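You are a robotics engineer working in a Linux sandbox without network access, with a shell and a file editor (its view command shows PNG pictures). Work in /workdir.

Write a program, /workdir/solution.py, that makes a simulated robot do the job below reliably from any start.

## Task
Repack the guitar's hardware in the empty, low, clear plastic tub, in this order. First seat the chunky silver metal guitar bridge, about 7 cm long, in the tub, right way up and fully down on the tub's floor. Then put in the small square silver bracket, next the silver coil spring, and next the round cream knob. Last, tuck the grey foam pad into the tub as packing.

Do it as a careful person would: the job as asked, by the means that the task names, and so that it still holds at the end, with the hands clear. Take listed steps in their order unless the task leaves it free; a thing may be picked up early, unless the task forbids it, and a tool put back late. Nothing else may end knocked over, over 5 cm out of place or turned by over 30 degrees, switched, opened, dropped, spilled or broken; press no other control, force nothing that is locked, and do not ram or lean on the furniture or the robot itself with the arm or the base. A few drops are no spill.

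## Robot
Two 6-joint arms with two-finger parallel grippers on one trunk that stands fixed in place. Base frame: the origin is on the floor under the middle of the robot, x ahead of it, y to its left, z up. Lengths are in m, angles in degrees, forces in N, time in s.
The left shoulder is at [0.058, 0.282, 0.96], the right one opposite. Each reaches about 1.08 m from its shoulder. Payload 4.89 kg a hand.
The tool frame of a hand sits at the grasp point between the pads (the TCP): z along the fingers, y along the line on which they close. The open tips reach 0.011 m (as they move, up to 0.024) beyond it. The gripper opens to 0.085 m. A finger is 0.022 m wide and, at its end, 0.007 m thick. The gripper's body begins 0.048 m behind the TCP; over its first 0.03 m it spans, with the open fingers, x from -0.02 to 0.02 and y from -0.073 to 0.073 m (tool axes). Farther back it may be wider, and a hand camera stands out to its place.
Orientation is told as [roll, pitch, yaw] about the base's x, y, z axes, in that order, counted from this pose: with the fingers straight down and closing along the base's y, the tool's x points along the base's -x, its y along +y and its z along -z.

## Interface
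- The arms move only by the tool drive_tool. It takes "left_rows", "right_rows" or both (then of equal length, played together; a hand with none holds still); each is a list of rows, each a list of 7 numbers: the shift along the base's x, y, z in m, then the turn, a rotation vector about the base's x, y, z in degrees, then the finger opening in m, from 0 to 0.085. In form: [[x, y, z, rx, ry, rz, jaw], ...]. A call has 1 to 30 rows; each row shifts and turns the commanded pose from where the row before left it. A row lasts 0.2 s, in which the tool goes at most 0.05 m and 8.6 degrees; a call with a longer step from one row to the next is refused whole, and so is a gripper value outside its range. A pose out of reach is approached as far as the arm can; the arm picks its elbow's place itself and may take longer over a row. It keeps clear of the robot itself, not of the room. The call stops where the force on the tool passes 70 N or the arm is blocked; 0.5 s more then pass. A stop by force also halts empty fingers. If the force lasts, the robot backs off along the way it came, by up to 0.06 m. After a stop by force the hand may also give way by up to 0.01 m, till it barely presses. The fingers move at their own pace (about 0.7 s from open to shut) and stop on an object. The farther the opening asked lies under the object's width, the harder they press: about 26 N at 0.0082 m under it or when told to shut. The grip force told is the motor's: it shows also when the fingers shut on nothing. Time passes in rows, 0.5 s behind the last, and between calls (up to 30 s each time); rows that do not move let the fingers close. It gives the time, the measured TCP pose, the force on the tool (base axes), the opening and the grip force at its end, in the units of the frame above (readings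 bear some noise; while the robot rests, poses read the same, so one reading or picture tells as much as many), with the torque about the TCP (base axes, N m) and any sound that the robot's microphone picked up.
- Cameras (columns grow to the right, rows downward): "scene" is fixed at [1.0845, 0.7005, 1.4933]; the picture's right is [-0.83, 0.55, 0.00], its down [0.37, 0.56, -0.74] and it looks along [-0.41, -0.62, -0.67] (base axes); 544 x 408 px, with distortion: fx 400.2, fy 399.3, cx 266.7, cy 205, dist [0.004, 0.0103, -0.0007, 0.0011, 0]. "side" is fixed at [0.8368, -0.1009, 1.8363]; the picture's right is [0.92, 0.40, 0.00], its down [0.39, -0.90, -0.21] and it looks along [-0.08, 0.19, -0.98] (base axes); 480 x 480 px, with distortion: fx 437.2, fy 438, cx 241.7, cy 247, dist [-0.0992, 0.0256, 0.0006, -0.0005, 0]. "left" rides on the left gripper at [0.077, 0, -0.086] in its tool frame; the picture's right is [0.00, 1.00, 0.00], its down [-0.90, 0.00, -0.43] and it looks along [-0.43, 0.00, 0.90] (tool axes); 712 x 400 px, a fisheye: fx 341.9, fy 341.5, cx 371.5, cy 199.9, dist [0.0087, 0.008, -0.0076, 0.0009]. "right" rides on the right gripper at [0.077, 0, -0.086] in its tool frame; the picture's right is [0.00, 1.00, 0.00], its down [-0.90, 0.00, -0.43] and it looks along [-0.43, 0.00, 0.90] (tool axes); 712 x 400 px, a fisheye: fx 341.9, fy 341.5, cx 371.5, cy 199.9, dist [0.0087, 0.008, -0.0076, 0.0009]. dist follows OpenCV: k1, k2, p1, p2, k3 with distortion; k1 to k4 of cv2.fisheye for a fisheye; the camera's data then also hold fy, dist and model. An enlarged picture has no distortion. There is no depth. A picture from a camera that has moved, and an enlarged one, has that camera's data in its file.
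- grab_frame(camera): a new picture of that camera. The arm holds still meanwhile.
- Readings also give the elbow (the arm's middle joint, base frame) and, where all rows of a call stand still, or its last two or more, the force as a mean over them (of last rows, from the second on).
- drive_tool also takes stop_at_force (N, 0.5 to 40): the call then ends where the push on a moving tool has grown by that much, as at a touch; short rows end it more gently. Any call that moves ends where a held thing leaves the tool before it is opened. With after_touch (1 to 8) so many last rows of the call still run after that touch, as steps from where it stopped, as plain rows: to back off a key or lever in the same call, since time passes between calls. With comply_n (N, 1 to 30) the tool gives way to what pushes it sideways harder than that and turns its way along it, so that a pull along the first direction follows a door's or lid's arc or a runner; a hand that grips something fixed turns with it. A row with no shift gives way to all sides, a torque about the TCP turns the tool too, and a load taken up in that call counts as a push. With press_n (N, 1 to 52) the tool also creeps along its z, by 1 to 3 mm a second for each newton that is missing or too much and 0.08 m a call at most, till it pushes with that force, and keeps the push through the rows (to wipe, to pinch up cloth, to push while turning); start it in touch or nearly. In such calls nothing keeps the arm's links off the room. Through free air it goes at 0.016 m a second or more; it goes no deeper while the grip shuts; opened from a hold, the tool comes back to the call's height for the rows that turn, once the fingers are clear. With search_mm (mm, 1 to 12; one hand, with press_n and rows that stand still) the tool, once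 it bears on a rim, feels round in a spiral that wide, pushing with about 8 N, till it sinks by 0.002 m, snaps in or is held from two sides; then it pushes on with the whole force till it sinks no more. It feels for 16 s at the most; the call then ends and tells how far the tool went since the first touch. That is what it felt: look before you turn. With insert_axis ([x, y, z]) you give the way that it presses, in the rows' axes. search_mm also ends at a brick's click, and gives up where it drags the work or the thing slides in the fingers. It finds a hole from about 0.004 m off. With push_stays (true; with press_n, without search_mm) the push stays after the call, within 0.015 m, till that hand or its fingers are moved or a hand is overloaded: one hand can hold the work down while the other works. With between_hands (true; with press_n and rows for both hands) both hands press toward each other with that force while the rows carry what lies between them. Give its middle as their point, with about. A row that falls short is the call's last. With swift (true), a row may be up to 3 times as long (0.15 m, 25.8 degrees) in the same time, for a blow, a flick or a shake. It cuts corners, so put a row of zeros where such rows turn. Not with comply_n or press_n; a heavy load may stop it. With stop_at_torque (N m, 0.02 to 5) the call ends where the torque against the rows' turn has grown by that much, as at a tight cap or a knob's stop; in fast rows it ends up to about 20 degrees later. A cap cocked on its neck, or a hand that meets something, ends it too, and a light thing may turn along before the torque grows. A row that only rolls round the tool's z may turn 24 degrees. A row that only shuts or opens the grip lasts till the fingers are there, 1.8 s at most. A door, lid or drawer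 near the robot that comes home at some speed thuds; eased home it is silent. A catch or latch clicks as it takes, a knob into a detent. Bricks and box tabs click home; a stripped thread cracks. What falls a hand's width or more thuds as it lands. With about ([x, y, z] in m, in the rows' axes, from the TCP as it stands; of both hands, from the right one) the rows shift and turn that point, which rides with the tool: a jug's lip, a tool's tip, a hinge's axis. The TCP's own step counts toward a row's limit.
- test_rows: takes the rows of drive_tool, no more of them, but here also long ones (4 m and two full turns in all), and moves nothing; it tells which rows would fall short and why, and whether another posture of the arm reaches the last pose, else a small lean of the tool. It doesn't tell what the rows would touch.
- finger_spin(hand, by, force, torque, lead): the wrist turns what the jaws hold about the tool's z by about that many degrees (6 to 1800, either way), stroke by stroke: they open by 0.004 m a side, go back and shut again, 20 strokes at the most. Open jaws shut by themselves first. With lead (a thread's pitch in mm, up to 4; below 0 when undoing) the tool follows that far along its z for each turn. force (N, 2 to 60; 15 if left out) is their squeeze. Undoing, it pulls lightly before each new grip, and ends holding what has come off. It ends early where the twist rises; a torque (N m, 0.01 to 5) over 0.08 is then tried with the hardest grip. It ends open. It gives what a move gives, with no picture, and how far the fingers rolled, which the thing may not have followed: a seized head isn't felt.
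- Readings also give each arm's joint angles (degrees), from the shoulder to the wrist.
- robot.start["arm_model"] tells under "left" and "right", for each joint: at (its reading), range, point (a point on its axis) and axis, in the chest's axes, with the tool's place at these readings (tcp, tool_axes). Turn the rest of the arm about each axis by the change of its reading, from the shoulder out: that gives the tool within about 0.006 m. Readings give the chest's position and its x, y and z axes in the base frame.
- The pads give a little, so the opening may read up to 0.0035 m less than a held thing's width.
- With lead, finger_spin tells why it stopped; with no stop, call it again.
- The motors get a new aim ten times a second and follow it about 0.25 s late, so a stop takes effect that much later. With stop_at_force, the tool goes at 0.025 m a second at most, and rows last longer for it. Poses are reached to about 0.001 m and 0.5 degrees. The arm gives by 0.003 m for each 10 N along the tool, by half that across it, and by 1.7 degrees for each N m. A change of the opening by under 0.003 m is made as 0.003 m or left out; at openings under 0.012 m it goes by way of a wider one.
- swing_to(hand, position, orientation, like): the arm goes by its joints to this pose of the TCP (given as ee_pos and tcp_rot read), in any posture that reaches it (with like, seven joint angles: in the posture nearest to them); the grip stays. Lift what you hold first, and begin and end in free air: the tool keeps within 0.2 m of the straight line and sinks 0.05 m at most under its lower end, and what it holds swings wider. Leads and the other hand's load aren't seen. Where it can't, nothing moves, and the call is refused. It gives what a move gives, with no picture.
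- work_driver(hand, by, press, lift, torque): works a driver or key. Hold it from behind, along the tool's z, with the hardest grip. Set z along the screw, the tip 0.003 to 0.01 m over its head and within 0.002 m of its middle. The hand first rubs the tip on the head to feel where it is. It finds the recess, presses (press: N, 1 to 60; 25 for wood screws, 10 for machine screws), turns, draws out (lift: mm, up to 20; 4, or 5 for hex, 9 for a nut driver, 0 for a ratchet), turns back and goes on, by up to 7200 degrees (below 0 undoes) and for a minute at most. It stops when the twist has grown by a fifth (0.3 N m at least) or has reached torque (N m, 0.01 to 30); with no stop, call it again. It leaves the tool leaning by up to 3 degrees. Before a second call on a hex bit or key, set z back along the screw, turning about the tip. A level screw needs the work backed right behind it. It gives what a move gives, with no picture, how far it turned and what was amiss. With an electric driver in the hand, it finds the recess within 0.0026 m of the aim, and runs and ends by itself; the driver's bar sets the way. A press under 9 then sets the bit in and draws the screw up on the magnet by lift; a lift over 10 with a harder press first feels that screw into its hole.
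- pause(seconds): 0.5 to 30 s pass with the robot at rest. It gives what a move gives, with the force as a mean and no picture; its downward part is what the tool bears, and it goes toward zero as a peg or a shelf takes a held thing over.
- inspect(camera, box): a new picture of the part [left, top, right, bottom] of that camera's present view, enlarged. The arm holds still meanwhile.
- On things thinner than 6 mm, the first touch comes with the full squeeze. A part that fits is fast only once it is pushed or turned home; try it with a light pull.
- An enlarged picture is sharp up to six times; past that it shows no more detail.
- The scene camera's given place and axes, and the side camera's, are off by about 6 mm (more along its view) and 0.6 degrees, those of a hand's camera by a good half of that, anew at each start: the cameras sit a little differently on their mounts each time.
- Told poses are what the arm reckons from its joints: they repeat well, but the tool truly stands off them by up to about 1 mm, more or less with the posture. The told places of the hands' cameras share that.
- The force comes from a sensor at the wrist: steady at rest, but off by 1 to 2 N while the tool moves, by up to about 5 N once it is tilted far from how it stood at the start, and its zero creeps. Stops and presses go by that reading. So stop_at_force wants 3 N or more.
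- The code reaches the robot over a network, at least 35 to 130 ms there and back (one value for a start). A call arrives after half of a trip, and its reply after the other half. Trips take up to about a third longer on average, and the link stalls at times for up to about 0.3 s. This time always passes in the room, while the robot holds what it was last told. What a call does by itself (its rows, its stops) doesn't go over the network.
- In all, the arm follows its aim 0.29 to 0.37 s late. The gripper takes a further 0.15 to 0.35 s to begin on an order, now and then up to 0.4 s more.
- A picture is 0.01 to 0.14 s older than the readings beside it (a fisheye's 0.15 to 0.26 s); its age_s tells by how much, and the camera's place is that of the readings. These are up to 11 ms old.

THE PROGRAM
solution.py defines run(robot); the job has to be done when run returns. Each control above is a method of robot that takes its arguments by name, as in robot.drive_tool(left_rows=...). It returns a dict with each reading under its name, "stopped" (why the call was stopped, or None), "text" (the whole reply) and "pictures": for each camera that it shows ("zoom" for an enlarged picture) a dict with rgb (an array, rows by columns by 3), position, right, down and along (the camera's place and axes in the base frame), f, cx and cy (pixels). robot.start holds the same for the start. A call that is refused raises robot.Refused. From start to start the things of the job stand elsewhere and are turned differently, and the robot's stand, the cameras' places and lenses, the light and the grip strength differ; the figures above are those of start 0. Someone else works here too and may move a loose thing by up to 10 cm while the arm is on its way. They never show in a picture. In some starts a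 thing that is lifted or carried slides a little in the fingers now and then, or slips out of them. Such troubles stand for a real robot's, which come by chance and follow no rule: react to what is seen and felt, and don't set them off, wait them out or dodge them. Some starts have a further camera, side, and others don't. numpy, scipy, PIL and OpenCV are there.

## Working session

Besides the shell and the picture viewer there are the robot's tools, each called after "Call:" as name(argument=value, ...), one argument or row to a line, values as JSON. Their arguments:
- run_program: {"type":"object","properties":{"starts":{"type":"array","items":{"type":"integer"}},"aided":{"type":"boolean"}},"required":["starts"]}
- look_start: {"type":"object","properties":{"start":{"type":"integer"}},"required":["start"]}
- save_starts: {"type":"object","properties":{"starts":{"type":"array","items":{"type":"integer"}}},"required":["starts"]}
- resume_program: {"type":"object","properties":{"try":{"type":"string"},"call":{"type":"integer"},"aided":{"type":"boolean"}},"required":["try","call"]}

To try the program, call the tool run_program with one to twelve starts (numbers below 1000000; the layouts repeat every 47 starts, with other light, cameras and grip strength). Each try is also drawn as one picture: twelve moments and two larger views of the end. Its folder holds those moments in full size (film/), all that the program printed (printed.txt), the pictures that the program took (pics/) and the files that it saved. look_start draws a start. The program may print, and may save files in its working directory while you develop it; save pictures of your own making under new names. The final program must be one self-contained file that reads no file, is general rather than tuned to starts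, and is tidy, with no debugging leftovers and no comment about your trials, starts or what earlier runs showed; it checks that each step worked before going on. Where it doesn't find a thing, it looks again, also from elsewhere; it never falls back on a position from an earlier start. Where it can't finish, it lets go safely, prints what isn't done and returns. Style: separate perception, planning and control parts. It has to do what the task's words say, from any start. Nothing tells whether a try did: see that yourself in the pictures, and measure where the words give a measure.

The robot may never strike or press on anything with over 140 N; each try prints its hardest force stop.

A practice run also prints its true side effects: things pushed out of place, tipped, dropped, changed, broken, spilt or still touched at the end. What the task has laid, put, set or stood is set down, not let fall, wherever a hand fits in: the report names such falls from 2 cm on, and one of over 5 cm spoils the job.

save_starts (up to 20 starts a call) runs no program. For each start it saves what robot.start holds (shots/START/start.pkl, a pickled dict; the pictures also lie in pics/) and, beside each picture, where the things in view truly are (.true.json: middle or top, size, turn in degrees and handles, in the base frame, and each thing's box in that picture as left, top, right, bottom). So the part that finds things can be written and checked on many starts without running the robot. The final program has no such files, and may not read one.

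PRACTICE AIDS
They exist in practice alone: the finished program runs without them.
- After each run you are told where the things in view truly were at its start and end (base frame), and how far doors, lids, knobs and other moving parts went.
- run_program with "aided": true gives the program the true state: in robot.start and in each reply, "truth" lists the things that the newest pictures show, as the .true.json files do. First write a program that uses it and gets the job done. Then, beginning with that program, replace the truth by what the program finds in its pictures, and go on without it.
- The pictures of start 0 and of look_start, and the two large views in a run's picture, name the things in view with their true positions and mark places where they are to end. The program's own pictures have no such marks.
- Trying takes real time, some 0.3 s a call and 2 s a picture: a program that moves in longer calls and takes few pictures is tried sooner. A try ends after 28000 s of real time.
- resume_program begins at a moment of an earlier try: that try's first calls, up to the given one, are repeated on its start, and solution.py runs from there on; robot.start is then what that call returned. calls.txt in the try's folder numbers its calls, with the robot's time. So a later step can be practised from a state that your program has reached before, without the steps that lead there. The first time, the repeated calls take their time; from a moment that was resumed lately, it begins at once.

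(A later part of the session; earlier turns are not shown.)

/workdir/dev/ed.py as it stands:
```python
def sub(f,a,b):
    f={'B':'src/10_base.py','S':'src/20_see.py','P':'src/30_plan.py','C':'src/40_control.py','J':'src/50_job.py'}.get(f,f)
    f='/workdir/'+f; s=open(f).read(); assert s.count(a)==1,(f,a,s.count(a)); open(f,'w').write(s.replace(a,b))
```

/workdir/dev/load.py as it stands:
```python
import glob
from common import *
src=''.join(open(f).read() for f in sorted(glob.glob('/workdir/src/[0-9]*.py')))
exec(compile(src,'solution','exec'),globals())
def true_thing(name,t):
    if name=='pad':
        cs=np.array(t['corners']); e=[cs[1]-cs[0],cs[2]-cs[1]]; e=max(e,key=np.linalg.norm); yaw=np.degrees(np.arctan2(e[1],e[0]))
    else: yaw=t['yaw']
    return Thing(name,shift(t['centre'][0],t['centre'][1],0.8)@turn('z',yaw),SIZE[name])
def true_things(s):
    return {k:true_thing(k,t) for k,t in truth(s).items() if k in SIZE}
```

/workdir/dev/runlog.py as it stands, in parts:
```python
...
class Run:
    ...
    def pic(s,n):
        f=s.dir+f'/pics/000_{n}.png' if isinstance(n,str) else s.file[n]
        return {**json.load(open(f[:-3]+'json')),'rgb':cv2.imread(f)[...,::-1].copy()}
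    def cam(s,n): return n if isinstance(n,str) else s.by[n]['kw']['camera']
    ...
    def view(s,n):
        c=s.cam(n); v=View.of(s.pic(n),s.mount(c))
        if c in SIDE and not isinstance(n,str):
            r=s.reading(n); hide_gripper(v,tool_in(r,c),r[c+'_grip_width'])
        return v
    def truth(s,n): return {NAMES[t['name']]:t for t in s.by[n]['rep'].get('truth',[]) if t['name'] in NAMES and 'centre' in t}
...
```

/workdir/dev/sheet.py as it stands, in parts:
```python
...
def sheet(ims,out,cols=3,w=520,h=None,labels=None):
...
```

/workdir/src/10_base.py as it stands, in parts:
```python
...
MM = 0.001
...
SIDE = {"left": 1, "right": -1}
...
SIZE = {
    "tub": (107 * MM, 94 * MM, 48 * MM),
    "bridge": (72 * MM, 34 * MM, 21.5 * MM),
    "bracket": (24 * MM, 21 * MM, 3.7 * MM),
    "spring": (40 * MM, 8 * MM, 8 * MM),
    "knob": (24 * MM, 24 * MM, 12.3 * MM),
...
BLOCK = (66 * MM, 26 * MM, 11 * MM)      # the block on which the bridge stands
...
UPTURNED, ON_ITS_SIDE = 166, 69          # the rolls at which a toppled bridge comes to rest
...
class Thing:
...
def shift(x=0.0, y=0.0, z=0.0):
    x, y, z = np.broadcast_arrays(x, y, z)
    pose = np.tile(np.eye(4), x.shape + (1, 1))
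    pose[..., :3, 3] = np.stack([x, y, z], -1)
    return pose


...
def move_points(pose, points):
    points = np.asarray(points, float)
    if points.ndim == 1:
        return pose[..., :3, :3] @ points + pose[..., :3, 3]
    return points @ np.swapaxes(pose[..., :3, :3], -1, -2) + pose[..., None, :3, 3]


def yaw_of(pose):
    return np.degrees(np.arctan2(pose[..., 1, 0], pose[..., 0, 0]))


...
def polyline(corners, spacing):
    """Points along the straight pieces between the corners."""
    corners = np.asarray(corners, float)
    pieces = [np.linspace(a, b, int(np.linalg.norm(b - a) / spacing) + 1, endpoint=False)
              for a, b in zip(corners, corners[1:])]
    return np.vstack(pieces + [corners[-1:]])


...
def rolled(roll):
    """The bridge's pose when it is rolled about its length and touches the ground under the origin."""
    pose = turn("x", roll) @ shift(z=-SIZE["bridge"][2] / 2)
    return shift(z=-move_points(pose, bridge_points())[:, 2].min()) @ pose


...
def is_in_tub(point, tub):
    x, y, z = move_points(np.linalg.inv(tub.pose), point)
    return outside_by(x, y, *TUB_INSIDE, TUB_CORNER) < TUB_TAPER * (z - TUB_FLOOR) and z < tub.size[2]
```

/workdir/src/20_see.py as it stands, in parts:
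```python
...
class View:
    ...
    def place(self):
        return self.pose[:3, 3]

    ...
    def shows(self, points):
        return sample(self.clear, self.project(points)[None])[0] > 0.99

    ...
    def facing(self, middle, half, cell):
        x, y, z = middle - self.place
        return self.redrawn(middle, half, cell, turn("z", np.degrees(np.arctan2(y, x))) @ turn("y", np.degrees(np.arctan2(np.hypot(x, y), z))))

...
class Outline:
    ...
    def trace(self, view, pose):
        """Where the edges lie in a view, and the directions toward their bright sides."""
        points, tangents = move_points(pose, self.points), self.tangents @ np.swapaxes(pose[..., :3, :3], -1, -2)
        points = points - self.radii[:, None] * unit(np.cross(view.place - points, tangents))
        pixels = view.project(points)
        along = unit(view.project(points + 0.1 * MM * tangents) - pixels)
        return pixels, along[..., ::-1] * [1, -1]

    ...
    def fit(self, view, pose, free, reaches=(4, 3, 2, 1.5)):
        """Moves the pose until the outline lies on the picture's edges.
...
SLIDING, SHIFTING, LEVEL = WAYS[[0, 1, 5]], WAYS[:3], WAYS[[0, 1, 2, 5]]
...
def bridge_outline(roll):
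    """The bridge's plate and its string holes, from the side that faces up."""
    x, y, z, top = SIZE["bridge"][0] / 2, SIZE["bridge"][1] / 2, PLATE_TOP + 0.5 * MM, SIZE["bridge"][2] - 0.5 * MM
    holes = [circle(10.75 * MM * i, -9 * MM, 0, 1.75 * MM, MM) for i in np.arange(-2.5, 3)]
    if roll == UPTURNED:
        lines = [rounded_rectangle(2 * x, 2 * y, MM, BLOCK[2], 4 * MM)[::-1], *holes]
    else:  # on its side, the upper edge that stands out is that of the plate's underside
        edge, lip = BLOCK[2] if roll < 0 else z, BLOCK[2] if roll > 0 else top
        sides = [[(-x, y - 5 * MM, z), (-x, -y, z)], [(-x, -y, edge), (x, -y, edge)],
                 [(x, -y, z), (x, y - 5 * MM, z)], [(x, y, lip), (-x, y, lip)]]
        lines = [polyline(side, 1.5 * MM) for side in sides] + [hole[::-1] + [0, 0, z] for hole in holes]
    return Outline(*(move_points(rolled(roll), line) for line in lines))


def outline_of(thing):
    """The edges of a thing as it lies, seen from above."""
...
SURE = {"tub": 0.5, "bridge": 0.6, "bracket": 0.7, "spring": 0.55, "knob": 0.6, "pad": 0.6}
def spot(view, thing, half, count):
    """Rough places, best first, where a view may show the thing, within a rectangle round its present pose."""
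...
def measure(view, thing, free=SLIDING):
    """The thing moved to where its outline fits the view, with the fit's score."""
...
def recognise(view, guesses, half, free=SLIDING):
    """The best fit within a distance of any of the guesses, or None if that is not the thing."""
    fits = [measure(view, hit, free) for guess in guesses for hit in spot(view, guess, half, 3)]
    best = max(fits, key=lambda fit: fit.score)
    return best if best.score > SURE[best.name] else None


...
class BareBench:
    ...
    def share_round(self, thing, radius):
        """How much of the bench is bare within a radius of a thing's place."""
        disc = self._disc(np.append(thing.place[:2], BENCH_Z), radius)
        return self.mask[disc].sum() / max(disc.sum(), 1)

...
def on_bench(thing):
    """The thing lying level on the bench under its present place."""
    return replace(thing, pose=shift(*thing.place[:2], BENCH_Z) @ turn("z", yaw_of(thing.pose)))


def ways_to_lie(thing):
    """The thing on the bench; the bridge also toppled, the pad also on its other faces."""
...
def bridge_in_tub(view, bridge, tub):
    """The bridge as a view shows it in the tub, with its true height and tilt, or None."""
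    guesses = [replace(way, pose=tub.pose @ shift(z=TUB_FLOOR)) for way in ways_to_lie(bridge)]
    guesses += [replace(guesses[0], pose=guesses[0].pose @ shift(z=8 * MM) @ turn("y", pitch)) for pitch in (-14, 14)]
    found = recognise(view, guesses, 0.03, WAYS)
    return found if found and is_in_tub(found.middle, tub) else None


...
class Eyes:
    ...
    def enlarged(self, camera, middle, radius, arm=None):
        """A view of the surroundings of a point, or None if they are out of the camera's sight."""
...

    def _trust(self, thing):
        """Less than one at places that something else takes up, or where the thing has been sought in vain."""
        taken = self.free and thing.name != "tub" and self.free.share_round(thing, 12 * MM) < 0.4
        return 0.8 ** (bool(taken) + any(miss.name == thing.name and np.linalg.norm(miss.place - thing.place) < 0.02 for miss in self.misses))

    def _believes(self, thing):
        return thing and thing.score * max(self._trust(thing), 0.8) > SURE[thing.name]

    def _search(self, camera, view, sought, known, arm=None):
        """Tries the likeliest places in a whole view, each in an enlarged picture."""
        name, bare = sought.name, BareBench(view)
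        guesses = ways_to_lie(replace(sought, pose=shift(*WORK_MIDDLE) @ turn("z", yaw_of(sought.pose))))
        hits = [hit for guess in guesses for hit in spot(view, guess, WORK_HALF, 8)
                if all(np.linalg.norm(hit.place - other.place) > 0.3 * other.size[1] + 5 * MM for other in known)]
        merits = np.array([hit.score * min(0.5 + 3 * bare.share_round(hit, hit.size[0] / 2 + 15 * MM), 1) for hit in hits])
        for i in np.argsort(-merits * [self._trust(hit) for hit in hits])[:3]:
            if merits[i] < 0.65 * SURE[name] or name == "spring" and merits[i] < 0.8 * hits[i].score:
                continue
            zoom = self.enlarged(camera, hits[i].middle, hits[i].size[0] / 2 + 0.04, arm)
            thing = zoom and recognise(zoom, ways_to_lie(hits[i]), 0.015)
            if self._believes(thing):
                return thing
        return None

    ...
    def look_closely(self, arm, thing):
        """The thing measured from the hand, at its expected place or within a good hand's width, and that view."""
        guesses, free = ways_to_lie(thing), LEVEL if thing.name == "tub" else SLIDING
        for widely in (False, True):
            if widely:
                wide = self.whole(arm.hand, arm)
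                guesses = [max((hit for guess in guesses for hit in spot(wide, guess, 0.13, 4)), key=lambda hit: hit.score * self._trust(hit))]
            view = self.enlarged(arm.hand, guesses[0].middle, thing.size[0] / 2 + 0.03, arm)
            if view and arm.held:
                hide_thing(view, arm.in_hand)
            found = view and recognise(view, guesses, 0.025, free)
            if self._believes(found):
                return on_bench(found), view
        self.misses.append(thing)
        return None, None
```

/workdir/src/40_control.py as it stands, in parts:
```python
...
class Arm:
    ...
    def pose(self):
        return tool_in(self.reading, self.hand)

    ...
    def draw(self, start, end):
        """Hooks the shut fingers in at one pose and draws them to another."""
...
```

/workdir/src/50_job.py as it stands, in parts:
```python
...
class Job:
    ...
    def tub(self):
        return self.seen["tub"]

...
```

```bash
cd /workdir; cat dev/spy.py; cat dev/topple.py; cat dev/scores.py; cat dev/slips.py
```

```text
import pickle, contextlib, time, traceback
_NAMES={'clear hardware tub':'tub','guitar bridge':'bridge','jack bracket':'bracket','tremolo spring':'spring','control knob':'knob','grey foam cleaning pad':'pad'}
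class _Spy:
    def __init__(s,r):
        s.r,s.start,s.Refused,s.n,s.log,s.T,s.t=r,r.start,r.Refused,0,[],{},0; s.note(r.start); _Spy.me=s; s.log.append(dict(n=0,name='start',kw={},rep={k:v for k,v in r.start.items() if k!='pictures'}))
    def note(s,rep):
        s.t=rep.get('time',s.t)
        for t in rep.get('truth',[]):
            n=_NAMES.get(t['name'])
            if n and 'centre' in t: s.T[n]={**t,'n':s.n}
    def __getattr__(s,name):
        def call(**kw):
            s.n+=1; rep=getattr(s.r,name)(**kw); s.note(rep)
            s.log.append(dict(n=s.n,name=name,kw=kw,rep={k:v for k,v in rep.items() if k not in('pictures',)}))
            if name=='drive_tool':
                h='left' if 'left_rows' in kw else 'right'; R=np.array(kw[h+'_rows'])
                snd=[l for l in rep['text'].split('\n') if 'sound' in l.lower() or 'thud' in l.lower()]
                print(f"      #{s.n} t{s.t:.0f} {h[0]} {len(R)}r d{np.round(R[:,:3].sum(0)*1e3).astype(int)} j{R[-1,6]*1e3:.0f}{' F%g'%kw['stop_at_force'] if 'stop_at_force' in kw else ''} -> {np.round(np.array(rep[h+'_ee_pos'])*1e3,1)} w{rep[h+'_grip_width']*1e3:.1f} g{rep[h+'_finger_force']} f{rep[h+'_contact_force']} {rep['stopped'] or ''} {snd or ''}")
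            else: print(f"      #{s.n} t{s.t:.0f} {name} {kw}")
            return rep
        return call
def _s(o):
    if isinstance(o,Thing):
        t=_Spy.me.T.get(o.name); e=''
        if t: e=f" [err {np.round((o.middle-t['centre'])*1e3,1)} yaw {(yaw_of(o.pose)-t.get('yaw',0)+90)%180-90:.1f} @{t['n']}]"
        return f"{o.name}{np.round(o.place*1e3,1)} y{yaw_of(o.pose):.0f}{' ROLL%d'%o.roll if o.roll else ''} t{tilt_of(o.pose):.1f} s{o.score:.2f}{e}"
    if isinstance(o,Pick): return f"Pick({o.hand} {_s(o.thing)} w{o.grip.width*1e3:.0f} lean{180-tilt_of(o.tool):.0f} c{o.cost:.0f})"
    if isinstance(o,Drop): return f"Drop(at {np.round(o.rest[:3,3]*1e3)} y{yaw_of(o.rest):.0f} fall{o.fall*1e3:.0f} c{o.cost:.0f})"
    if isinstance(o,Arm): return o.hand
    if isinstance(o,tuple): return '('+', '.join(map(_s,o))+')'
    if isinstance(o,dict): return '\n    '+'\n    '.join(map(_s,o.values()))
    if isinstance(o,(str,bool,np.bool_)) or o is None: return str(o)
    if isinstance(o,float): return f'{o:.4f}'
    return '.'
def _trace(cls,name,before=True,after=False):
    f=cls[name] if isinstance(cls,dict) else getattr(cls,name)
    def g(*a,**k):
        args=', '.join(x for x in map(_s,a) if x!='.')
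        if before: print(f"{name}({args})")
        r=f(*a,**k)
        if after: print(f"  {name} -> {_s(r)}")
        return r
    if isinstance(cls,dict): cls[name]=g
    else: setattr(cls,name,g)
for _n in ('search','account_for','take','set_down','relay','put_aside','put_in','pack','note_packed','withdraw','tuck','make_room','shove_tub','examine'):
    if hasattr(Job,_n): _trace(Job,_n)
for _n in ('survey','look_closely','_search'): _trace(Eyes,_n,False,True)
for _n in ('lower','close_on','let_go','press'): _trace(Arm,_n,False,True)
for _n in ('bridge_in_tub',): _trace(globals(),_n,False,True)
_run = run
def run(robot):
    t=time.time(); spy=_Spy(robot)
    with open('trace.txt','w') as f, contextlib.redirect_stdout(f):
        try: _run(spy)
        except Exception: print(traceback.format_exc()); print('CRASH')
    pickle.dump(spy.log,open('log.pkl','wb'))
    L=open('trace.txt').read().split('\n')
    import collections; print(' | '.join(f'{k} x{c}' if c>1 else k for k,c in collections.Counter(l.replace('the ','')[:50] for l in L if l.split(':')[0] in ORDER or l.startswith(('All','Stopped','CRASH'))).items()),f'real {time.time()-t:.0f} sim {spy.t:.0f}')

_pack_all = Job.pack_all
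def _pack_all_toppled(self):
    roll = int(np.random.default_rng().choice([72, -72, 72]))
    try:
        b = self.locate("bridge"); s = self.bench_seating(b, "left")
        s.seats = s.seats @ rolled(roll)
        t = best_transfer([p for p in self.picks_for(b) if p.grip.width > 0.06], s)
        self.set_down(self.take(t.pick), t.drop, 0.008)
    except Trouble as e: print("TOPPLE trouble", e)
    print("TOPPLED", roll)
    _pack_all(self)
Job.pack_all = _pack_all_toppled
import glob,re,sys,numpy as np,collections
S=collections.defaultdict(list)
for f in sorted(glob.glob('/workdir/runs/*/trace.txt')):
    if f.split('/')[-2][:3]<(sys.argv[1] if len(sys.argv)>1 else '010'): continue
    for l in open(f):
        m=re.match(r'  (look_closely|_search) -> \(?(\w+)\[.*? s([\d.]+) \[err \[(.*?)\]',l)
        if m:
            e=np.array(m[4].split(),float)
            S[m[1],m[2]].append((float(m[3]),np.hypot(*e[:2]),f.split('/')[-2]))
for k in sorted(S):
    a=np.array([x[:2] for x in S[k]]); ok=a[:,1]<(5 if k[0]=='look_closely' else 15)
    print(k,len(a),'true lowest',np.sort(a[ok,0])[:8],'median',np.median(a[ok,0]),'| off:',[(s,round(e),r[:3]+r[9:]) for s,e,r in S[k] if e>=(5 if k[0]=='look_closely' else 15)][:6])
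import glob,pickle,sys,numpy as np,re
from load import *
for f in sorted(glob.glob('/workdir/runs/*/log.pkl')):
    d=f.split('/')[-2]
    if d[:3]<sys.argv[1]: continue
    import os; g=f.replace('log.pkl','trace.txt'); tr=open(g if os.path.exists(g) else f.replace('log.pkl','printed.txt')).read().split('\n')
    log={e['n']:e for e in pickle.load(open(f,'rb'))}
    n=0;closed=None;inj=False;T={}
    for l in tr:
        m=re.match(r'\s+#(\d+) ',l)
        if m:
            n=int(m[1])
            for t in log[n]['rep'].get('truth',[]):
                if t['name'] in NAMES and 'centre' in t: T[NAMES[t['name']]]=t
        if 'close_on -> True' in l: closed=n; inj=False
        if l.startswith('INJECT'): inj=True
        if 'slipped out' in l and not inj:
            name=l.split('the ')[1].split()[0]
            k=next((k for k in range(closed+1,n+1) if log[k]['rep'].get('stopped') and 'left the tool' in log[k]['rep']['stopped']),n)
            e=log[k]; h='left' if 'left_rows' in e['kw'] else 'right'; p=np.array(e['rep'][h+'_ee_pos']); p0=np.array(log[closed]['rep'][h+'_ee_pos'])
            print(d,name,'calls',k-closed,'dt %.1f'%(e['rep']['time']-log[closed]['rep']['time']),'up %.0f'%((p-p0)[2]*1e3),'along %.0f'%(np.hypot(*(p-p0)[:2])*1e3),'to tub %.0f'%(np.hypot(*(p[:2]-T['tub']['centre'][:2]))*1e3),'from %.0f'%(np.hypot(*(p0[:2]-T['tub']['centre'][:2]))*1e3),(e['rep']['stopped'] or '')[:18],len(e['kw'][h+'_rows']))
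```

```bash
cd /workdir/dev; python3 scores.py 010; cat t10.py; cat t7.py | head -40
```

```text
('_search', 'bracket') 47 true lowest [0.91 0.94 0.95 0.96 0.96 0.96 0.96 0.96] median 0.97 | off: [(0.98, 20, '01371')]
('_search', 'bridge') 58 true lowest [0.66 0.68 0.81 0.81 0.89 0.92 0.96 0.97] median 0.98 | off: [(0.98, 17, '01371'), (0.63, 194, '01779'), (0.66, 40, '01781'), (0.61, 78, '01783'), (0.62, 78, '01783'), (0.62, 78, '01783')]
('_search', 'knob') 46 true lowest [0.94 0.94 0.95 0.95 0.95 0.95 0.95 0.95] median 0.96 | off: [(0.97, 18, '01371')]
('_search', 'pad') 67 true lowest [0.67 0.74 0.92 0.92 0.94 0.95 0.95 0.95] median 0.96 | off: [(0.78, 296, '01011'), (0.78, 295, '01011'), (0.78, 293, '01011'), (0.77, 294, '01011'), (0.76, 268, '0118'), (0.94, 17, '01262')]
('_search', 'spring') 52 true lowest [0.64 0.75 0.82 0.86 0.87 0.87 0.87 0.88] median 0.91 | off: [(0.91, 22, '01370'), (0.9, 22, '01370'), (0.89, 22, '01370'), (0.93, 15, '01371'), (0.74, 50, '01372'), (0.6, 92, '01377')]
('_search', 'tub') 48 true lowest [0.64 0.67 0.71 0.72 0.86 0.86 0.86 0.87] median 0.9 | off: [(0.89, 16, '01371')]
('look_closely', 'bracket') 77 true lowest [0.74 0.76 0.89 0.89 0.89 0.92 0.92 0.92] median 0.95 | off: []
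('look_closely', 'bridge') 136 true lowest [0.67 0.68 0.7  0.78 0.8  0.81 0.81 0.82] median 0.97 | off: [(0.64, 92, '01779'), (0.64, 82, '01779'), (0.64, 53, '01783'), (0.65, 53, '01783'), (0.67, 117, '01785')]
('look_closely', 'knob') 41 true lowest [0.92 0.93 0.94 0.94 0.94 0.94 0.94 0.94] median 0.96 | off: []
('look_closely', 'pad') 39 true lowest [0.75 0.8  0.81 0.83 0.83 0.84 0.84 0.86] median 0.91 | off: [(0.77, 141, '01011'), (0.74, 311, '01011'), (0.74, 309, '01011'), (0.74, 309, '01011'), (0.77, 310, '01011')]
('look_closely', 'spring') 60 true lowest [0.66 0.72 0.89 0.9  0.9  0.91 0.91 0.91] median 0.93 | off: [(0.92, 5, '01111'), (0.74, 8, '01111'), (0.58, 20, '01129'), (0.9, 5, '01134'), (0.65, 5, '01138'), (0.91, 5, '01259')]
('look_closely', 'tub') 419 true lowest [0.52 0.53 0.53 0.53 0.54 0.54 0.57 0.57] median 0.88 | off: [(0.63, 6, '01372')]
from runlog import *
R=Run('017_start82'); tub=Thing('tub',shift(1.0,-0.159,0.8)@turn('z',-24),SIZE['tub']); ims=[]
for n in (182,184,186,188,193,195,206,208,210,213,136,90):
    v=R.view(n); f=measure(v,tub,LEVEL); g=max((measure(v,h,LEVEL) for h in spot(v,tub,0.025,3)),key=lambda f:f.score)
    print(n,R.cam(n),'%.2f'%f.score,np.round((f.place-tub.place)*1e3,1),'%.2f'%g.score,np.round((g.place-tub.place)*1e3,1),end=' | ')
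    if n in (182,186,193,213):
        c=v.facing(tub.middle,0.088,0.0006); ims.append(draw(c,outline_of(tub),f.pose,k=500))
sheet(ims,'/workdir/view/a.png',4,375,None,list('abcd'))
from load import *
import time
np.set_printoptions(precision=3,suppress=True,linewidth=170)
class Bare:
    def room_at(s,x,y): return np.maximum(x-0.66,0)
tub=Thing('tub',shift(0.95,0.08,0.8),SIZE['tub'])
for yaw in range(0,360,30):
    b=Thing('bridge',shift(0.9,-0.04,0.8)@turn('z',yaw),SIZE['bridge'],upturned=True)
    for it in range(3):
        t0=time.time(); picks=plan_picks(b,[tub]); tr=best_transfer(picks,relay_seating(b,'left',[tub],Bare(),tub.place))
        p,d=tr.pick,tr.drop
        print(yaw,p.hand,'w%.0f lean %.0f roll %.0f c%.0f'%(p.grip.width*1e3,180-tilt_of(p.tool),roll_of(p.hand,p.tool),p.cost),'-> lean %.0f roll %.0f fall %.1f tilt %.0f'%(180-tilt_of(d.tool),roll_of(p.hand,d.tool),d.fall*1e3,tilt_of(d.rest@UPTURN)),d.tool[:3,2].round(1),'c%.0f %.1fs'%(d.cost,time.time()-t0),end=' || ')
        if tilt_of(d.rest)>5: break
        b=replace(b,pose=d.rest)
    print()
```

```bash
cd /workdir/dev; cat > t11.py <<'E'
from runlog import *
rng=np.random.default_rng(0); out=[]
for d in sorted(glob.glob('/workdir/runs/01[23]_start*')):
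    R=Run(d.split('/')[-1]); T={}
    ns=[]
    for e in R.log:
        for t in e['rep'].get('truth',[]):
            if t['name'] in NAMES and 'centre' in t: T[NAMES[t['name']]]=t
        if e['name']=='inspect' and e['kw']['camera'] in SIDE: ns.append((e['n'],dict(T)))
    for i in rng.choice(len(ns),4,replace=False):
        n,T=ns[i]; v=R.view(n); tub=true_thing('tub',T['tub'])
        for k in range(2):
            a=rng.uniform(0,6.28); r=rng.uniform(0.05,0.1)
            g=replace(tub,pose=shift(r*np.cos(a),r*np.sin(a))@tub.pose)
            f=max((measure(v,h,LEVEL) for h in spot(v,g,0.025,3)),key=lambda f:f.score)
            out.append((f.score,np.linalg.norm((f.place-tub.place)[:2])*1e3,f.place[2]-0.8,v.shows(move_points(f.pose,outline_of(f).points)).mean()))
out=np.array(out); bad=out[out[:,1]>6]; print(len(out),len(bad)); print(bad[np.argsort(-bad[:,0])][:15])
E
time python3 t11.py
```

```text
160 94
[[  0.66  11.57   0.     0.27]
 [  0.65   6.61   0.01   0.41]
 [  0.65  11.65   0.     0.27]
 [  0.59  14.82   0.01   0.39]
 [  0.58  10.58   0.     0.62]
 [  0.52 100.34   0.01   0.21]
 [  0.49  10.83  -0.     0.72]
 [  0.48   6.52   0.     0.32]
 [  0.44  35.42  -0.     0.27]
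 [  0.43  97.87   0.01   0.17]
 [  0.41   8.39  -0.     0.87]
 [  0.4   92.52   0.01   0.32]
 [  0.4   29.04   0.     0.11]
 [  0.39   8.51   0.     1.  ]
 [  0.39  20.1    0.01   0.11]]
real	1m20.806s
user	1m16.120s
sys	0m3.109s
```

```bash
cd /workdir; grep -v "^      #[0-9]* t[0-9]* [lr] " runs/017_start79/trace.txt | cut -c1-170 | head -60
```

```text
      #1 t0 inspect {'camera': 'side', 'box': [181, 261, 286, 366]}
  _search -> tub[819.9 -17.4 800. ] y65 t0.0 s0.89 [err [ 3.9 -0.4  0. ] yaw -0.7 @1]
      #2 t0 inspect {'camera': 'side', 'box': [111, 303, 195, 387]}
  _search -> bridge[ 893.1 -150.5  800. ] y64 t0.0 s0.98 [err [ 3.1 -0.5 -0.2] yaw -0.4 @2]
      #3 t0 inspect {'camera': 'side', 'box': [284, 340, 342, 397]}
  _search -> knob[895.6 135.9 800. ] y0 t0.0 s0.95 [err [ 4.6 -1.1  0.1] yaw 3.0 @3]
      #4 t0 inspect {'camera': 'side', 'box': [108, 347, 165, 403]}
  _search -> bracket[ 948.9 -173.7  800. ] y-86 t0.0 s0.98 [err [ 2.9 -0.7 -0.1] yaw -0.5 @4]
      #5 t0 inspect {'camera': 'side', 'box': [317, 332, 393, 409]}
  _search -> pad[889.9 208.6 800. ] y-86 t0.0 s0.96 [err [ 4.9 -1.4  0. ] yaw -86.3 @5]
      #6 t0 inspect {'camera': 'side', 'box': [237, 358, 303, 425]}
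  _search -> spring[942.4  63.7 800. ] y14 t0.0 s0.90 [err [ 3.4 -1.3  0. ] yaw -0.3 @6]
  survey -> 
    tub[812.6 -21.4 800. ] y65 t0.0 s0.89 [err [-3.4 -4.4  0. ] yaw -0.7 @6]
    bridge[ 885.8 -154.5  800. ] y64 t0.0 s0.98 [err [-4.2 -4.5 -0.2] yaw -0.4 @6]
    bracket[ 941.6 -177.7  800. ] y-86 t0.0 s0.98 [err [-4.4 -4.7 -0.1] yaw -0.5 @6]
    spring[935.1  59.7 800. ] y14 t0.0 s0.90 [err [-3.9 -5.3  0. ] yaw -0.3 @6]
    knob[888.3 131.9 800. ] y0 t0.0 s0.95 [err [-2.7 -5.1  0.1] yaw 3.0 @6]
    pad[882.6 204.6 800. ] y-86 t0.0 s0.96 [err [-2.4 -5.4  0. ] yaw -86.3 @6]
      #7 t0 grab_frame {'camera': 'side'}
take(Pick(right bridge[ 885.8 -154.5  800. ] y64 t0.0 s0.98 [err [-4.2 -4.5 -0.2] yaw -0.4 @7] w72 lean15 c6))
      #10 t35 inspect {'camera': 'right', 'box': [228, 44, 500, 315]}
  look_closely -> (bridge[ 888.6 -149.1  800. ] y64 t0.0 s0.94 [err [-1.4  0.9 -0.2] yaw -0.2 @10], .)
  lower -> -0.0004
  close_on -> True
set_down(right, Drop(at [800. 144. 813.] y-30 fall0 c11), 0.0080)
  lower -> 0.0013
  close_on -> False
  let_go -> True
TOPPLED 72
account_for(right)
examine(right, bridge[800.1 143.9 812.8] y-30 t72.0 s0.94 [err [0.  2.  0.1] yaw -1.0 @21])
      #22 t66 inspect {'camera': 'right', 'box': [250, 179, 482, 399]}
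      #23 t66 grab_frame {'camera': 'right'}
      #24 t66 inspect {'camera': 'right', 'box': [251, 192, 486, 399]}
  look_closely -> (None, None)
pack(bridge)
search(bridge)
examine(left, bridge[800.1 143.9 812.8] y-30 t72.0 s0.00 [err [0.  2.  0.1] yaw -1.0 @26])
      #27 t84 inspect {'camera': 'left', 'box': [251, 84, 488, 321]}
      #28 t84 grab_frame {'camera': 'left'}
      #29 t84 inspect {'camera': 'left', 'box': [244, 85, 481, 322]}
  look_closely -> (None, None)
      #31 t96 grab_frame {'camera': 'side'}
      #32 t96 inspect {'camera': 'side', 'box': [279, 272, 362, 355]}
      #33 t96 inspect {'camera': 'side', 'box': [281, 274, 364, 358]}
      #34 t96 inspect {'camera': 'side', 'box': [13, 275, 92, 354]}
  _search -> None
      #35 t96 grab_frame {'camera': 'scene'}
      #36 t96 inspect {'camera': 'scene', 'box': [201, 266, 283, 347]}
      #37 t96 inspect {'camera': 'scene', 'box': [201, 270, 283, 351]}
      #38 t96 inspect {'camera': 'scene', 'box': [87, 100, 139, 153]}
  _search -> None
      #40 t138 grab_frame {'camera': 'left'}
      #41 t138 inspect {'camera': 'left', 'box': [134, 50, 296, 212]}
      #42 t138 inspect {'camera': 'left', 'box': [189, 122, 348, 281]}
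      #43 t138 inspect {'camera': 'left', 'box': [146, 156, 290, 300]}
  _search -> bridge[864.8 -48.  800. ] y-115 ROLL-69 t0.0 s0.63 [err [  69.8 -181.    -5.2] yaw -86.2 @43]
examine(right, bridge[864.8 -48.  800. ] y-115 ROLL-69 t0.0 s0.63 [err [  69.8 -181.    -5.2] yaw -86.2 @45])
      #46 t184 inspect {'camera': 'right', 'box': [270, 0, 627, 305]}
```

```bash
cd /workdir/dev; for s in 84 85; do grep -E "TOPPLED|inspect|grab|^examine|_search|look_closely" ../runs/017_start$s/trace.txt | sed -n '/TOPPLED/,$p' | cut -c1-110 | head -14; done; cat > t12.py <<'E'
from runlog import *
R=Run('017_start79'); print(R.truth(27)['bridge'])
ims=[R.pic(n)['rgb'][...,::-1].copy() for n in (22,27,32,36,41)]
for s in (84,85):
    R=Run(f'017_start{s}'); tr=open(R.dir+'/trace.txt').read().split('TOPPLED')[1]
    import re; ns=[int(x) for x in re.findall(r'#(\d+) t\d+ inspect',tr)]
    ims+=[R.pic(n)['rgb'][...,::-1].copy() for n in (ns[0],ns[2],ns[4])]; print(s,ns[:8],R.truth(ns[2])['bridge'])
sheet(ims,'/workdir/view/a.png',4,375,None,[str(i) for i in range(len(ims))])
E
python3 t12.py
```

```text
TOPPLED 72
examine(right, bridge[827.6 144.9 812.8] y-15 t72.0 s0.94 [err [-1.  -1.   0.1] yaw 0.0 @20])
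      #21 t55 inspect {'camera': 'right', 'box': [254, 176, 491, 399]}
      #22 t55 grab_frame {'camera': 'right'}
      #23 t55 inspect {'camera': 'right', 'box': [257, 188, 496, 399]}
  look_closely -> (None, None)
examine(left, bridge[827.6 144.9 812.8] y-15 t72.0 s0.00 [err [-1.  -1.   0.1] yaw 0.0 @25])
      #26 t72 inspect {'camera': 'left', 'box': [250, 75, 495, 320]}
      #27 t72 grab_frame {'camera': 'left'}
      #28 t72 inspect {'camera': 'left', 'box': [236, 83, 478, 325]}
  look_closely -> (None, None)
      #30 t84 grab_frame {'camera': 'side'}
      #31 t84 inspect {'camera': 'side', 'box': [265, 263, 328, 326]}
      #32 t84 inspect {'camera': 'side', 'box': [17, 377, 76, 436]}
TOPPLED 72
examine(right, bridge[917.6 159.9 812.8] y-15 t72.0 s0.94 [err [ 0.  -1.   0.1] yaw 0.0 @20])
      #21 t62 inspect {'camera': 'right', 'box': [253, 161, 485, 393]}
      #22 t62 grab_frame {'camera': 'right'}
      #23 t62 inspect {'camera': 'right', 'box': [253, 170, 487, 399]}
  look_closely -> (None, None)
examine(left, bridge[917.6 159.9 812.8] y-15 t72.0 s0.00 [err [ 0.  -1.   0.1] yaw 0.0 @25])
      #26 t80 inspect {'camera': 'left', 'box': [241, 75, 485, 319]}
      #27 t80 grab_frame {'camera': 'left'}
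      #28 t80 inspect {'camera': 'left', 'box': [55, 138, 238, 321]}
  look_closely -> (None, None)
      #30 t92 grab_frame {'camera': 'side'}
      #31 t92 inspect {'camera': 'side', 'box': [151, 126, 226, 201]}
      #32 t92 inspect {'camera': 'side', 'box': [242, 105, 317, 180]}
{'name': 'guitar bridge', 'centre': [0.795, 0.133, 0.816], 'size': [0.072, 0.034, 0.022], 'yaw': -29.0, 'tilt': 70, 'foot_top_z': [0.796, 0.836]}
84 [21, 23, 26, 28, 31, 32, 33, 35] {'name': 'guitar bridge', 'centre': [0.826, 0.136, 0.816], 'size': [0.072, 0.034, 0.022], 'yaw': -15.0, 'tilt': 70, 'foot_top_z': [0.796, 0.836]}
85 [21, 23, 26, 28, 31, 32, 33, 35] {'name': 'guitar bridge', 'centre': [0.915, 0.151, 0.816], 'size': [0.072, 0.034, 0.022], 'yaw': -15.0, 'tilt': 70, 'foot_top_z': [0.796, 0.836]}
```

View /workdir/view/a.png

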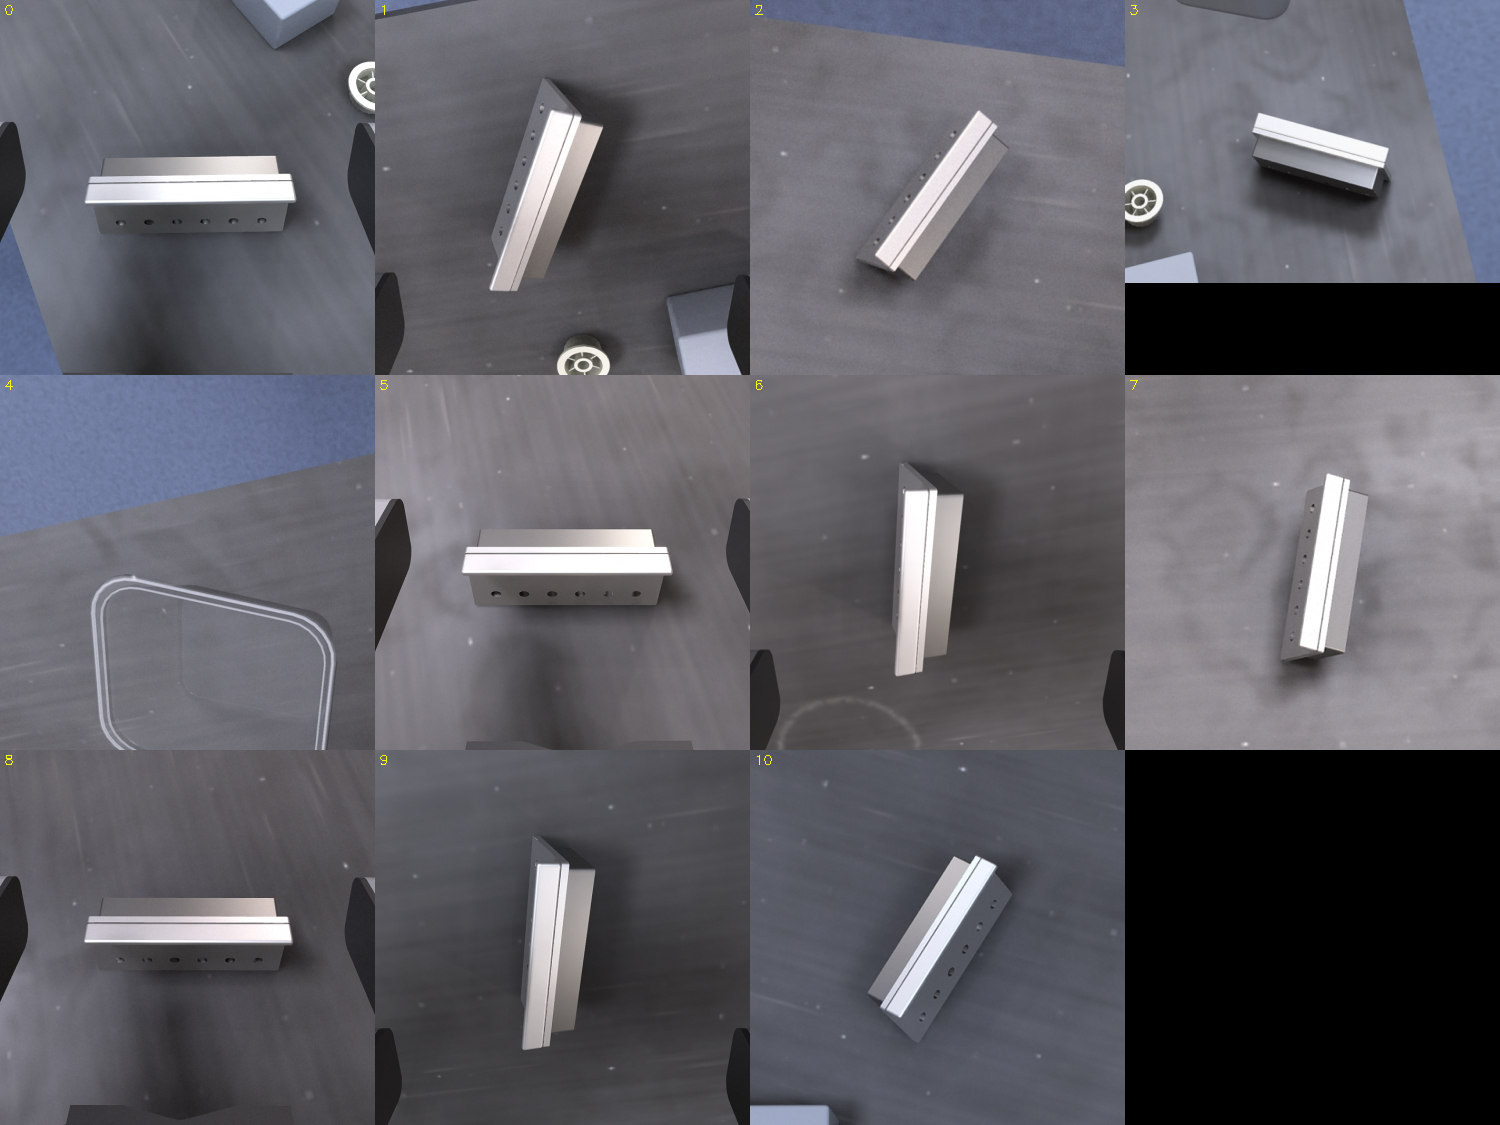

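```bash
cd /workdir/dev; python3 - <<'E'
from ed import sub
sub('S','''    """The bridge's plate and its string holes, from the side that faces up."""''','''    """The bridge's plate and its string holes from the side that faces up, or else its lip and its block."""''')
sub('S','''    else:  # on its side, the upper edge that stands out is that of the plate's underside
        edge, lip = BLOCK[2] if roll < 0 else z, BLOCK[2] if roll > 0 else top
        sides = [[(-x, y - 5 * MM, z), (-x, -y, z)], [(-x, -y, edge), (x, -y, edge)],
                 [(x, -y, z), (x, y - 5 * MM, z)], [(x, y, lip), (-x, y, lip)]]
''','''    elif roll == ON_ITS_SIDE:
        bx, by, bz = BLOCK[0] / 2, BLOCK[1] / 2, BLOCK[2]
        lines = [polyline([(-x, y, top), (x, y, top), (x, y, bz), (-x, y, bz), (-x, y, top)], 1.5 * MM),
                 polyline([(bx, by, bz / 2), (bx, by, 0), (-bx, by, 0), (-bx, by, bz / 2)], 1.5 * MM)]
    else:  # lying on its lip, the upper edge that stands out is that of the plate's underside
        edge = BLOCK[2] if roll else z
        sides = [[(-x, y - 5 * MM, z), (-x, -y, z)], [(-x, -y, edge), (x, -y, edge)],
                 [(x, -y, z), (x, y - 5 * MM, z)], [(x, y, top), (-x, y, top)]]
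''')
sub('S','''    """The best fit within a distance of any of the guesses, or None if that is not the thing."""
    fits = [measure(view, hit, free) for guess in guesses for hit in spot(view, guess, half, 3)]
    best = max(fits, key=lambda fit: fit.score)
    return best if best.score > SURE[best.name] else None
''','''    """The best fit within a distance of any of the guesses."""
    return max((measure(view, hit, free) for guess in guesses for hit in spot(view, guess, half, 3)), key=lambda fit: fit.score)
''')
sub('S','''    return found if found and is_in_tub(found.middle, tub) else None''','''    return found if found.score > SURE["bridge"] and is_in_tub(found.middle, tub) else None''')
sub('S','''    def _trust(self, thing):
        """Less than one at places that something else takes up, or where the thing has been sought in vain."""
        taken = self.free and thing.name != "tub" and self.free.share_round(thing, 12 * MM) < 0.4
        return 0.8 ** (bool(taken) + any(miss.name == thing.name and np.linalg.norm(miss.place - thing.place) < 0.02 for miss in self.misses))

    def _believes(self, thing):
        return thing and thing.score * max(self._trust(thing), 0.8) > SURE[thing.name]
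''','''    def _credit(self, thing):
        """A fit's score, less at places that something else takes up."""
        taken = self.free and thing.name != "tub" and self.free.share_round(thing, 12 * MM) < 0.4
        return thing.score * (0.8 if taken else 1)

    def _promise(self, thing):
        """How worthwhile a closer look is: less where the thing has been sought in vain."""
        missed = any(miss.name == thing.name and np.linalg.norm(miss.place - thing.place) < 0.02 for miss in self.misses)
        return self._credit(thing) * (0.8 if missed else 1)
''')
sub('S','''        merits = np.array([hit.score * min(0.5 + 3 * bare.share_round(hit, hit.size[0] / 2 + 15 * MM), 1) for hit in hits])
        for i in np.argsort(-merits * [self._trust(hit) for hit in hits])[:3]:
            if merits[i] < 0.65 * SURE[name] or name == "spring" and merits[i] < 0.8 * hits[i].score:
                continue
            zoom = self.enlarged(camera, hits[i].middle, hits[i].size[0] / 2 + 0.04, arm)
            thing = zoom and recognise(zoom, ways_to_lie(hits[i]), 0.015)
            if self._believes(thing):
                return thing
''','''        alone = [min(0.5 + 3 * bare.share_round(hit, hit.size[0] / 2 + 15 * MM), 1) for hit in hits]
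        for hit, apart in sorted(zip(hits, alone), key=lambda pair: -self._promise(pair[0]) * pair[1])[:3]:
            if hit.score * apart < 0.65 * SURE[name] or name == "spring" and apart < 0.8:
                continue
            zoom = self.enlarged(camera, hit.middle, hit.size[0] / 2 + 0.04, arm)
            thing = zoom and recognise(zoom, ways_to_lie(hit), 0.015)
            if thing and self._credit(thing) > SURE[name]:
                return thing
''')
sub('S','''key=lambda hit: hit.score * self._trust(hit))]''','''key=self._promise)]''')
sub('S','''            if self._believes(found):
                return on_bench(found), view
''','''            # The clear rim vanishes against anything bright, so less of it will do where the tub is expected.
            faint = found and widely and thing.name == "tub" and np.linalg.norm((found.place - thing.place)[:2]) < 0.02
            if found and self._credit(found) > SURE[thing.name] * (0.7 if faint else 1):
                return on_bench(found), view
''')
E
cat > t12.py <<'E'
from runlog import *
ims=[]
for s,ns in ((79,(22,27,32,36)),(84,(21,26,31,35)),(85,(21,26,31,35))):
    R=Run(f'017_start{s}')
    for n in ns:
        v=R.view(n); t=R.truth(ns[1])['bridge']; b=Thing('bridge',shift(*t['centre'][:2],0.8),SIZE['bridge'])
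        fs=[recognise(v,[g],0.025) for g in ways_to_lie(b)]; f=max(fs,key=lambda f:f.score)
        mid=move_points(f.pose@rolled(f.roll),[0,0,0.01075])
        print(s,n,R.cam(n),[(g.roll,round(g.score,2)) for g in fs],(mid-t['centre'])*1e3,yaw_of(f.pose)-t['yaw'])
        ims.append(draw(v.facing(f.middle,0.06,0.0005),outline_of(f),f.pose,k=375))
sheet(ims,'/workdir/view/a.png',4,375,None,[str(i) for i in range(len(ims))])
E
python3 t12.py
```

```text
79 22 right [(0, np.float64(0.3)), (166, np.float64(0.22)), (69, np.float64(0.51)), (-69, np.float64(0.4))] [-0.71  1.92 -0.01] -0.019604613199398102
79 27 left [(0, np.float64(0.28)), (166, np.float64(0.22)), (69, np.float64(0.62)), (-69, np.float64(0.25))] [ 0.36  0.55 -0.01] -0.7562831750032686
79 32 side [(0, np.float64(0.34)), (166, np.float64(0.23)), (69, np.float64(0.61)), (-69, np.float64(0.3))] [ 4.73 -0.09 -0.01] -0.17193242494285244
79 36 scene [(0, np.float64(0.45)), (166, np.float64(0.41)), (69, np.float64(0.87)), (-69, np.float64(0.29))] [ 0.55 10.54 -0.01] 0.19788652565752685
84 21 right [(0, np.float64(0.31)), (166, np.float64(0.28)), (69, np.float64(0.53)), (-69, np.float64(0.25))] [-0.46 -1.36 -0.01] -0.10815717682833359
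84 26 left [(0, np.float64(0.34)), (166, np.float64(0.2)), (69, np.float64(0.71)), (-69, np.float64(0.48))] [-0.08  0.22 -0.01] -0.18882669973825905
84 31 side [(0, np.float64(0.34)), (166, np.float64(0.28)), (69, np.float64(0.6)), (-69, np.float64(0.45))] [ 3.01  3.87 -0.01] -0.22419521783228014
84 35 scene [(0, np.float64(0.39)), (166, np.float64(0.29)), (69, np.float64(0.86)), (-69, np.float64(0.31))] [ 4.81 -5.4  -0.01] -0.1999231826700658
85 21 right [(0, np.float64(0.33)), (166, np.float64(0.19)), (69, np.float64(0.68)), (-69, np.float64(0.49))] [-0.65 -1.47 -0.01] -0.17614622913420952
85 26 left [(0, np.float64(0.35)), (166, np.float64(0.18)), (69, np.float64(0.75)), (-69, np.float64(0.49))] [ 0.54  1.   -0.01] 0.1082066138492106
85 31 side [(0, np.float64(0.35)), (166, np.float64(0.27)), (69, np.float64(0.62)), (-69, np.float64(0.32))] [-1.68  2.73 -0.01] 0.19350750744259315
85 35 scene [(0, np.float64(0.33)), (166, np.float64(0.19)), (69, np.float64(0.83)), (-69, np.float64(0.22))] [ 2.25 18.49 -0.01] -0.11234089663227742
```

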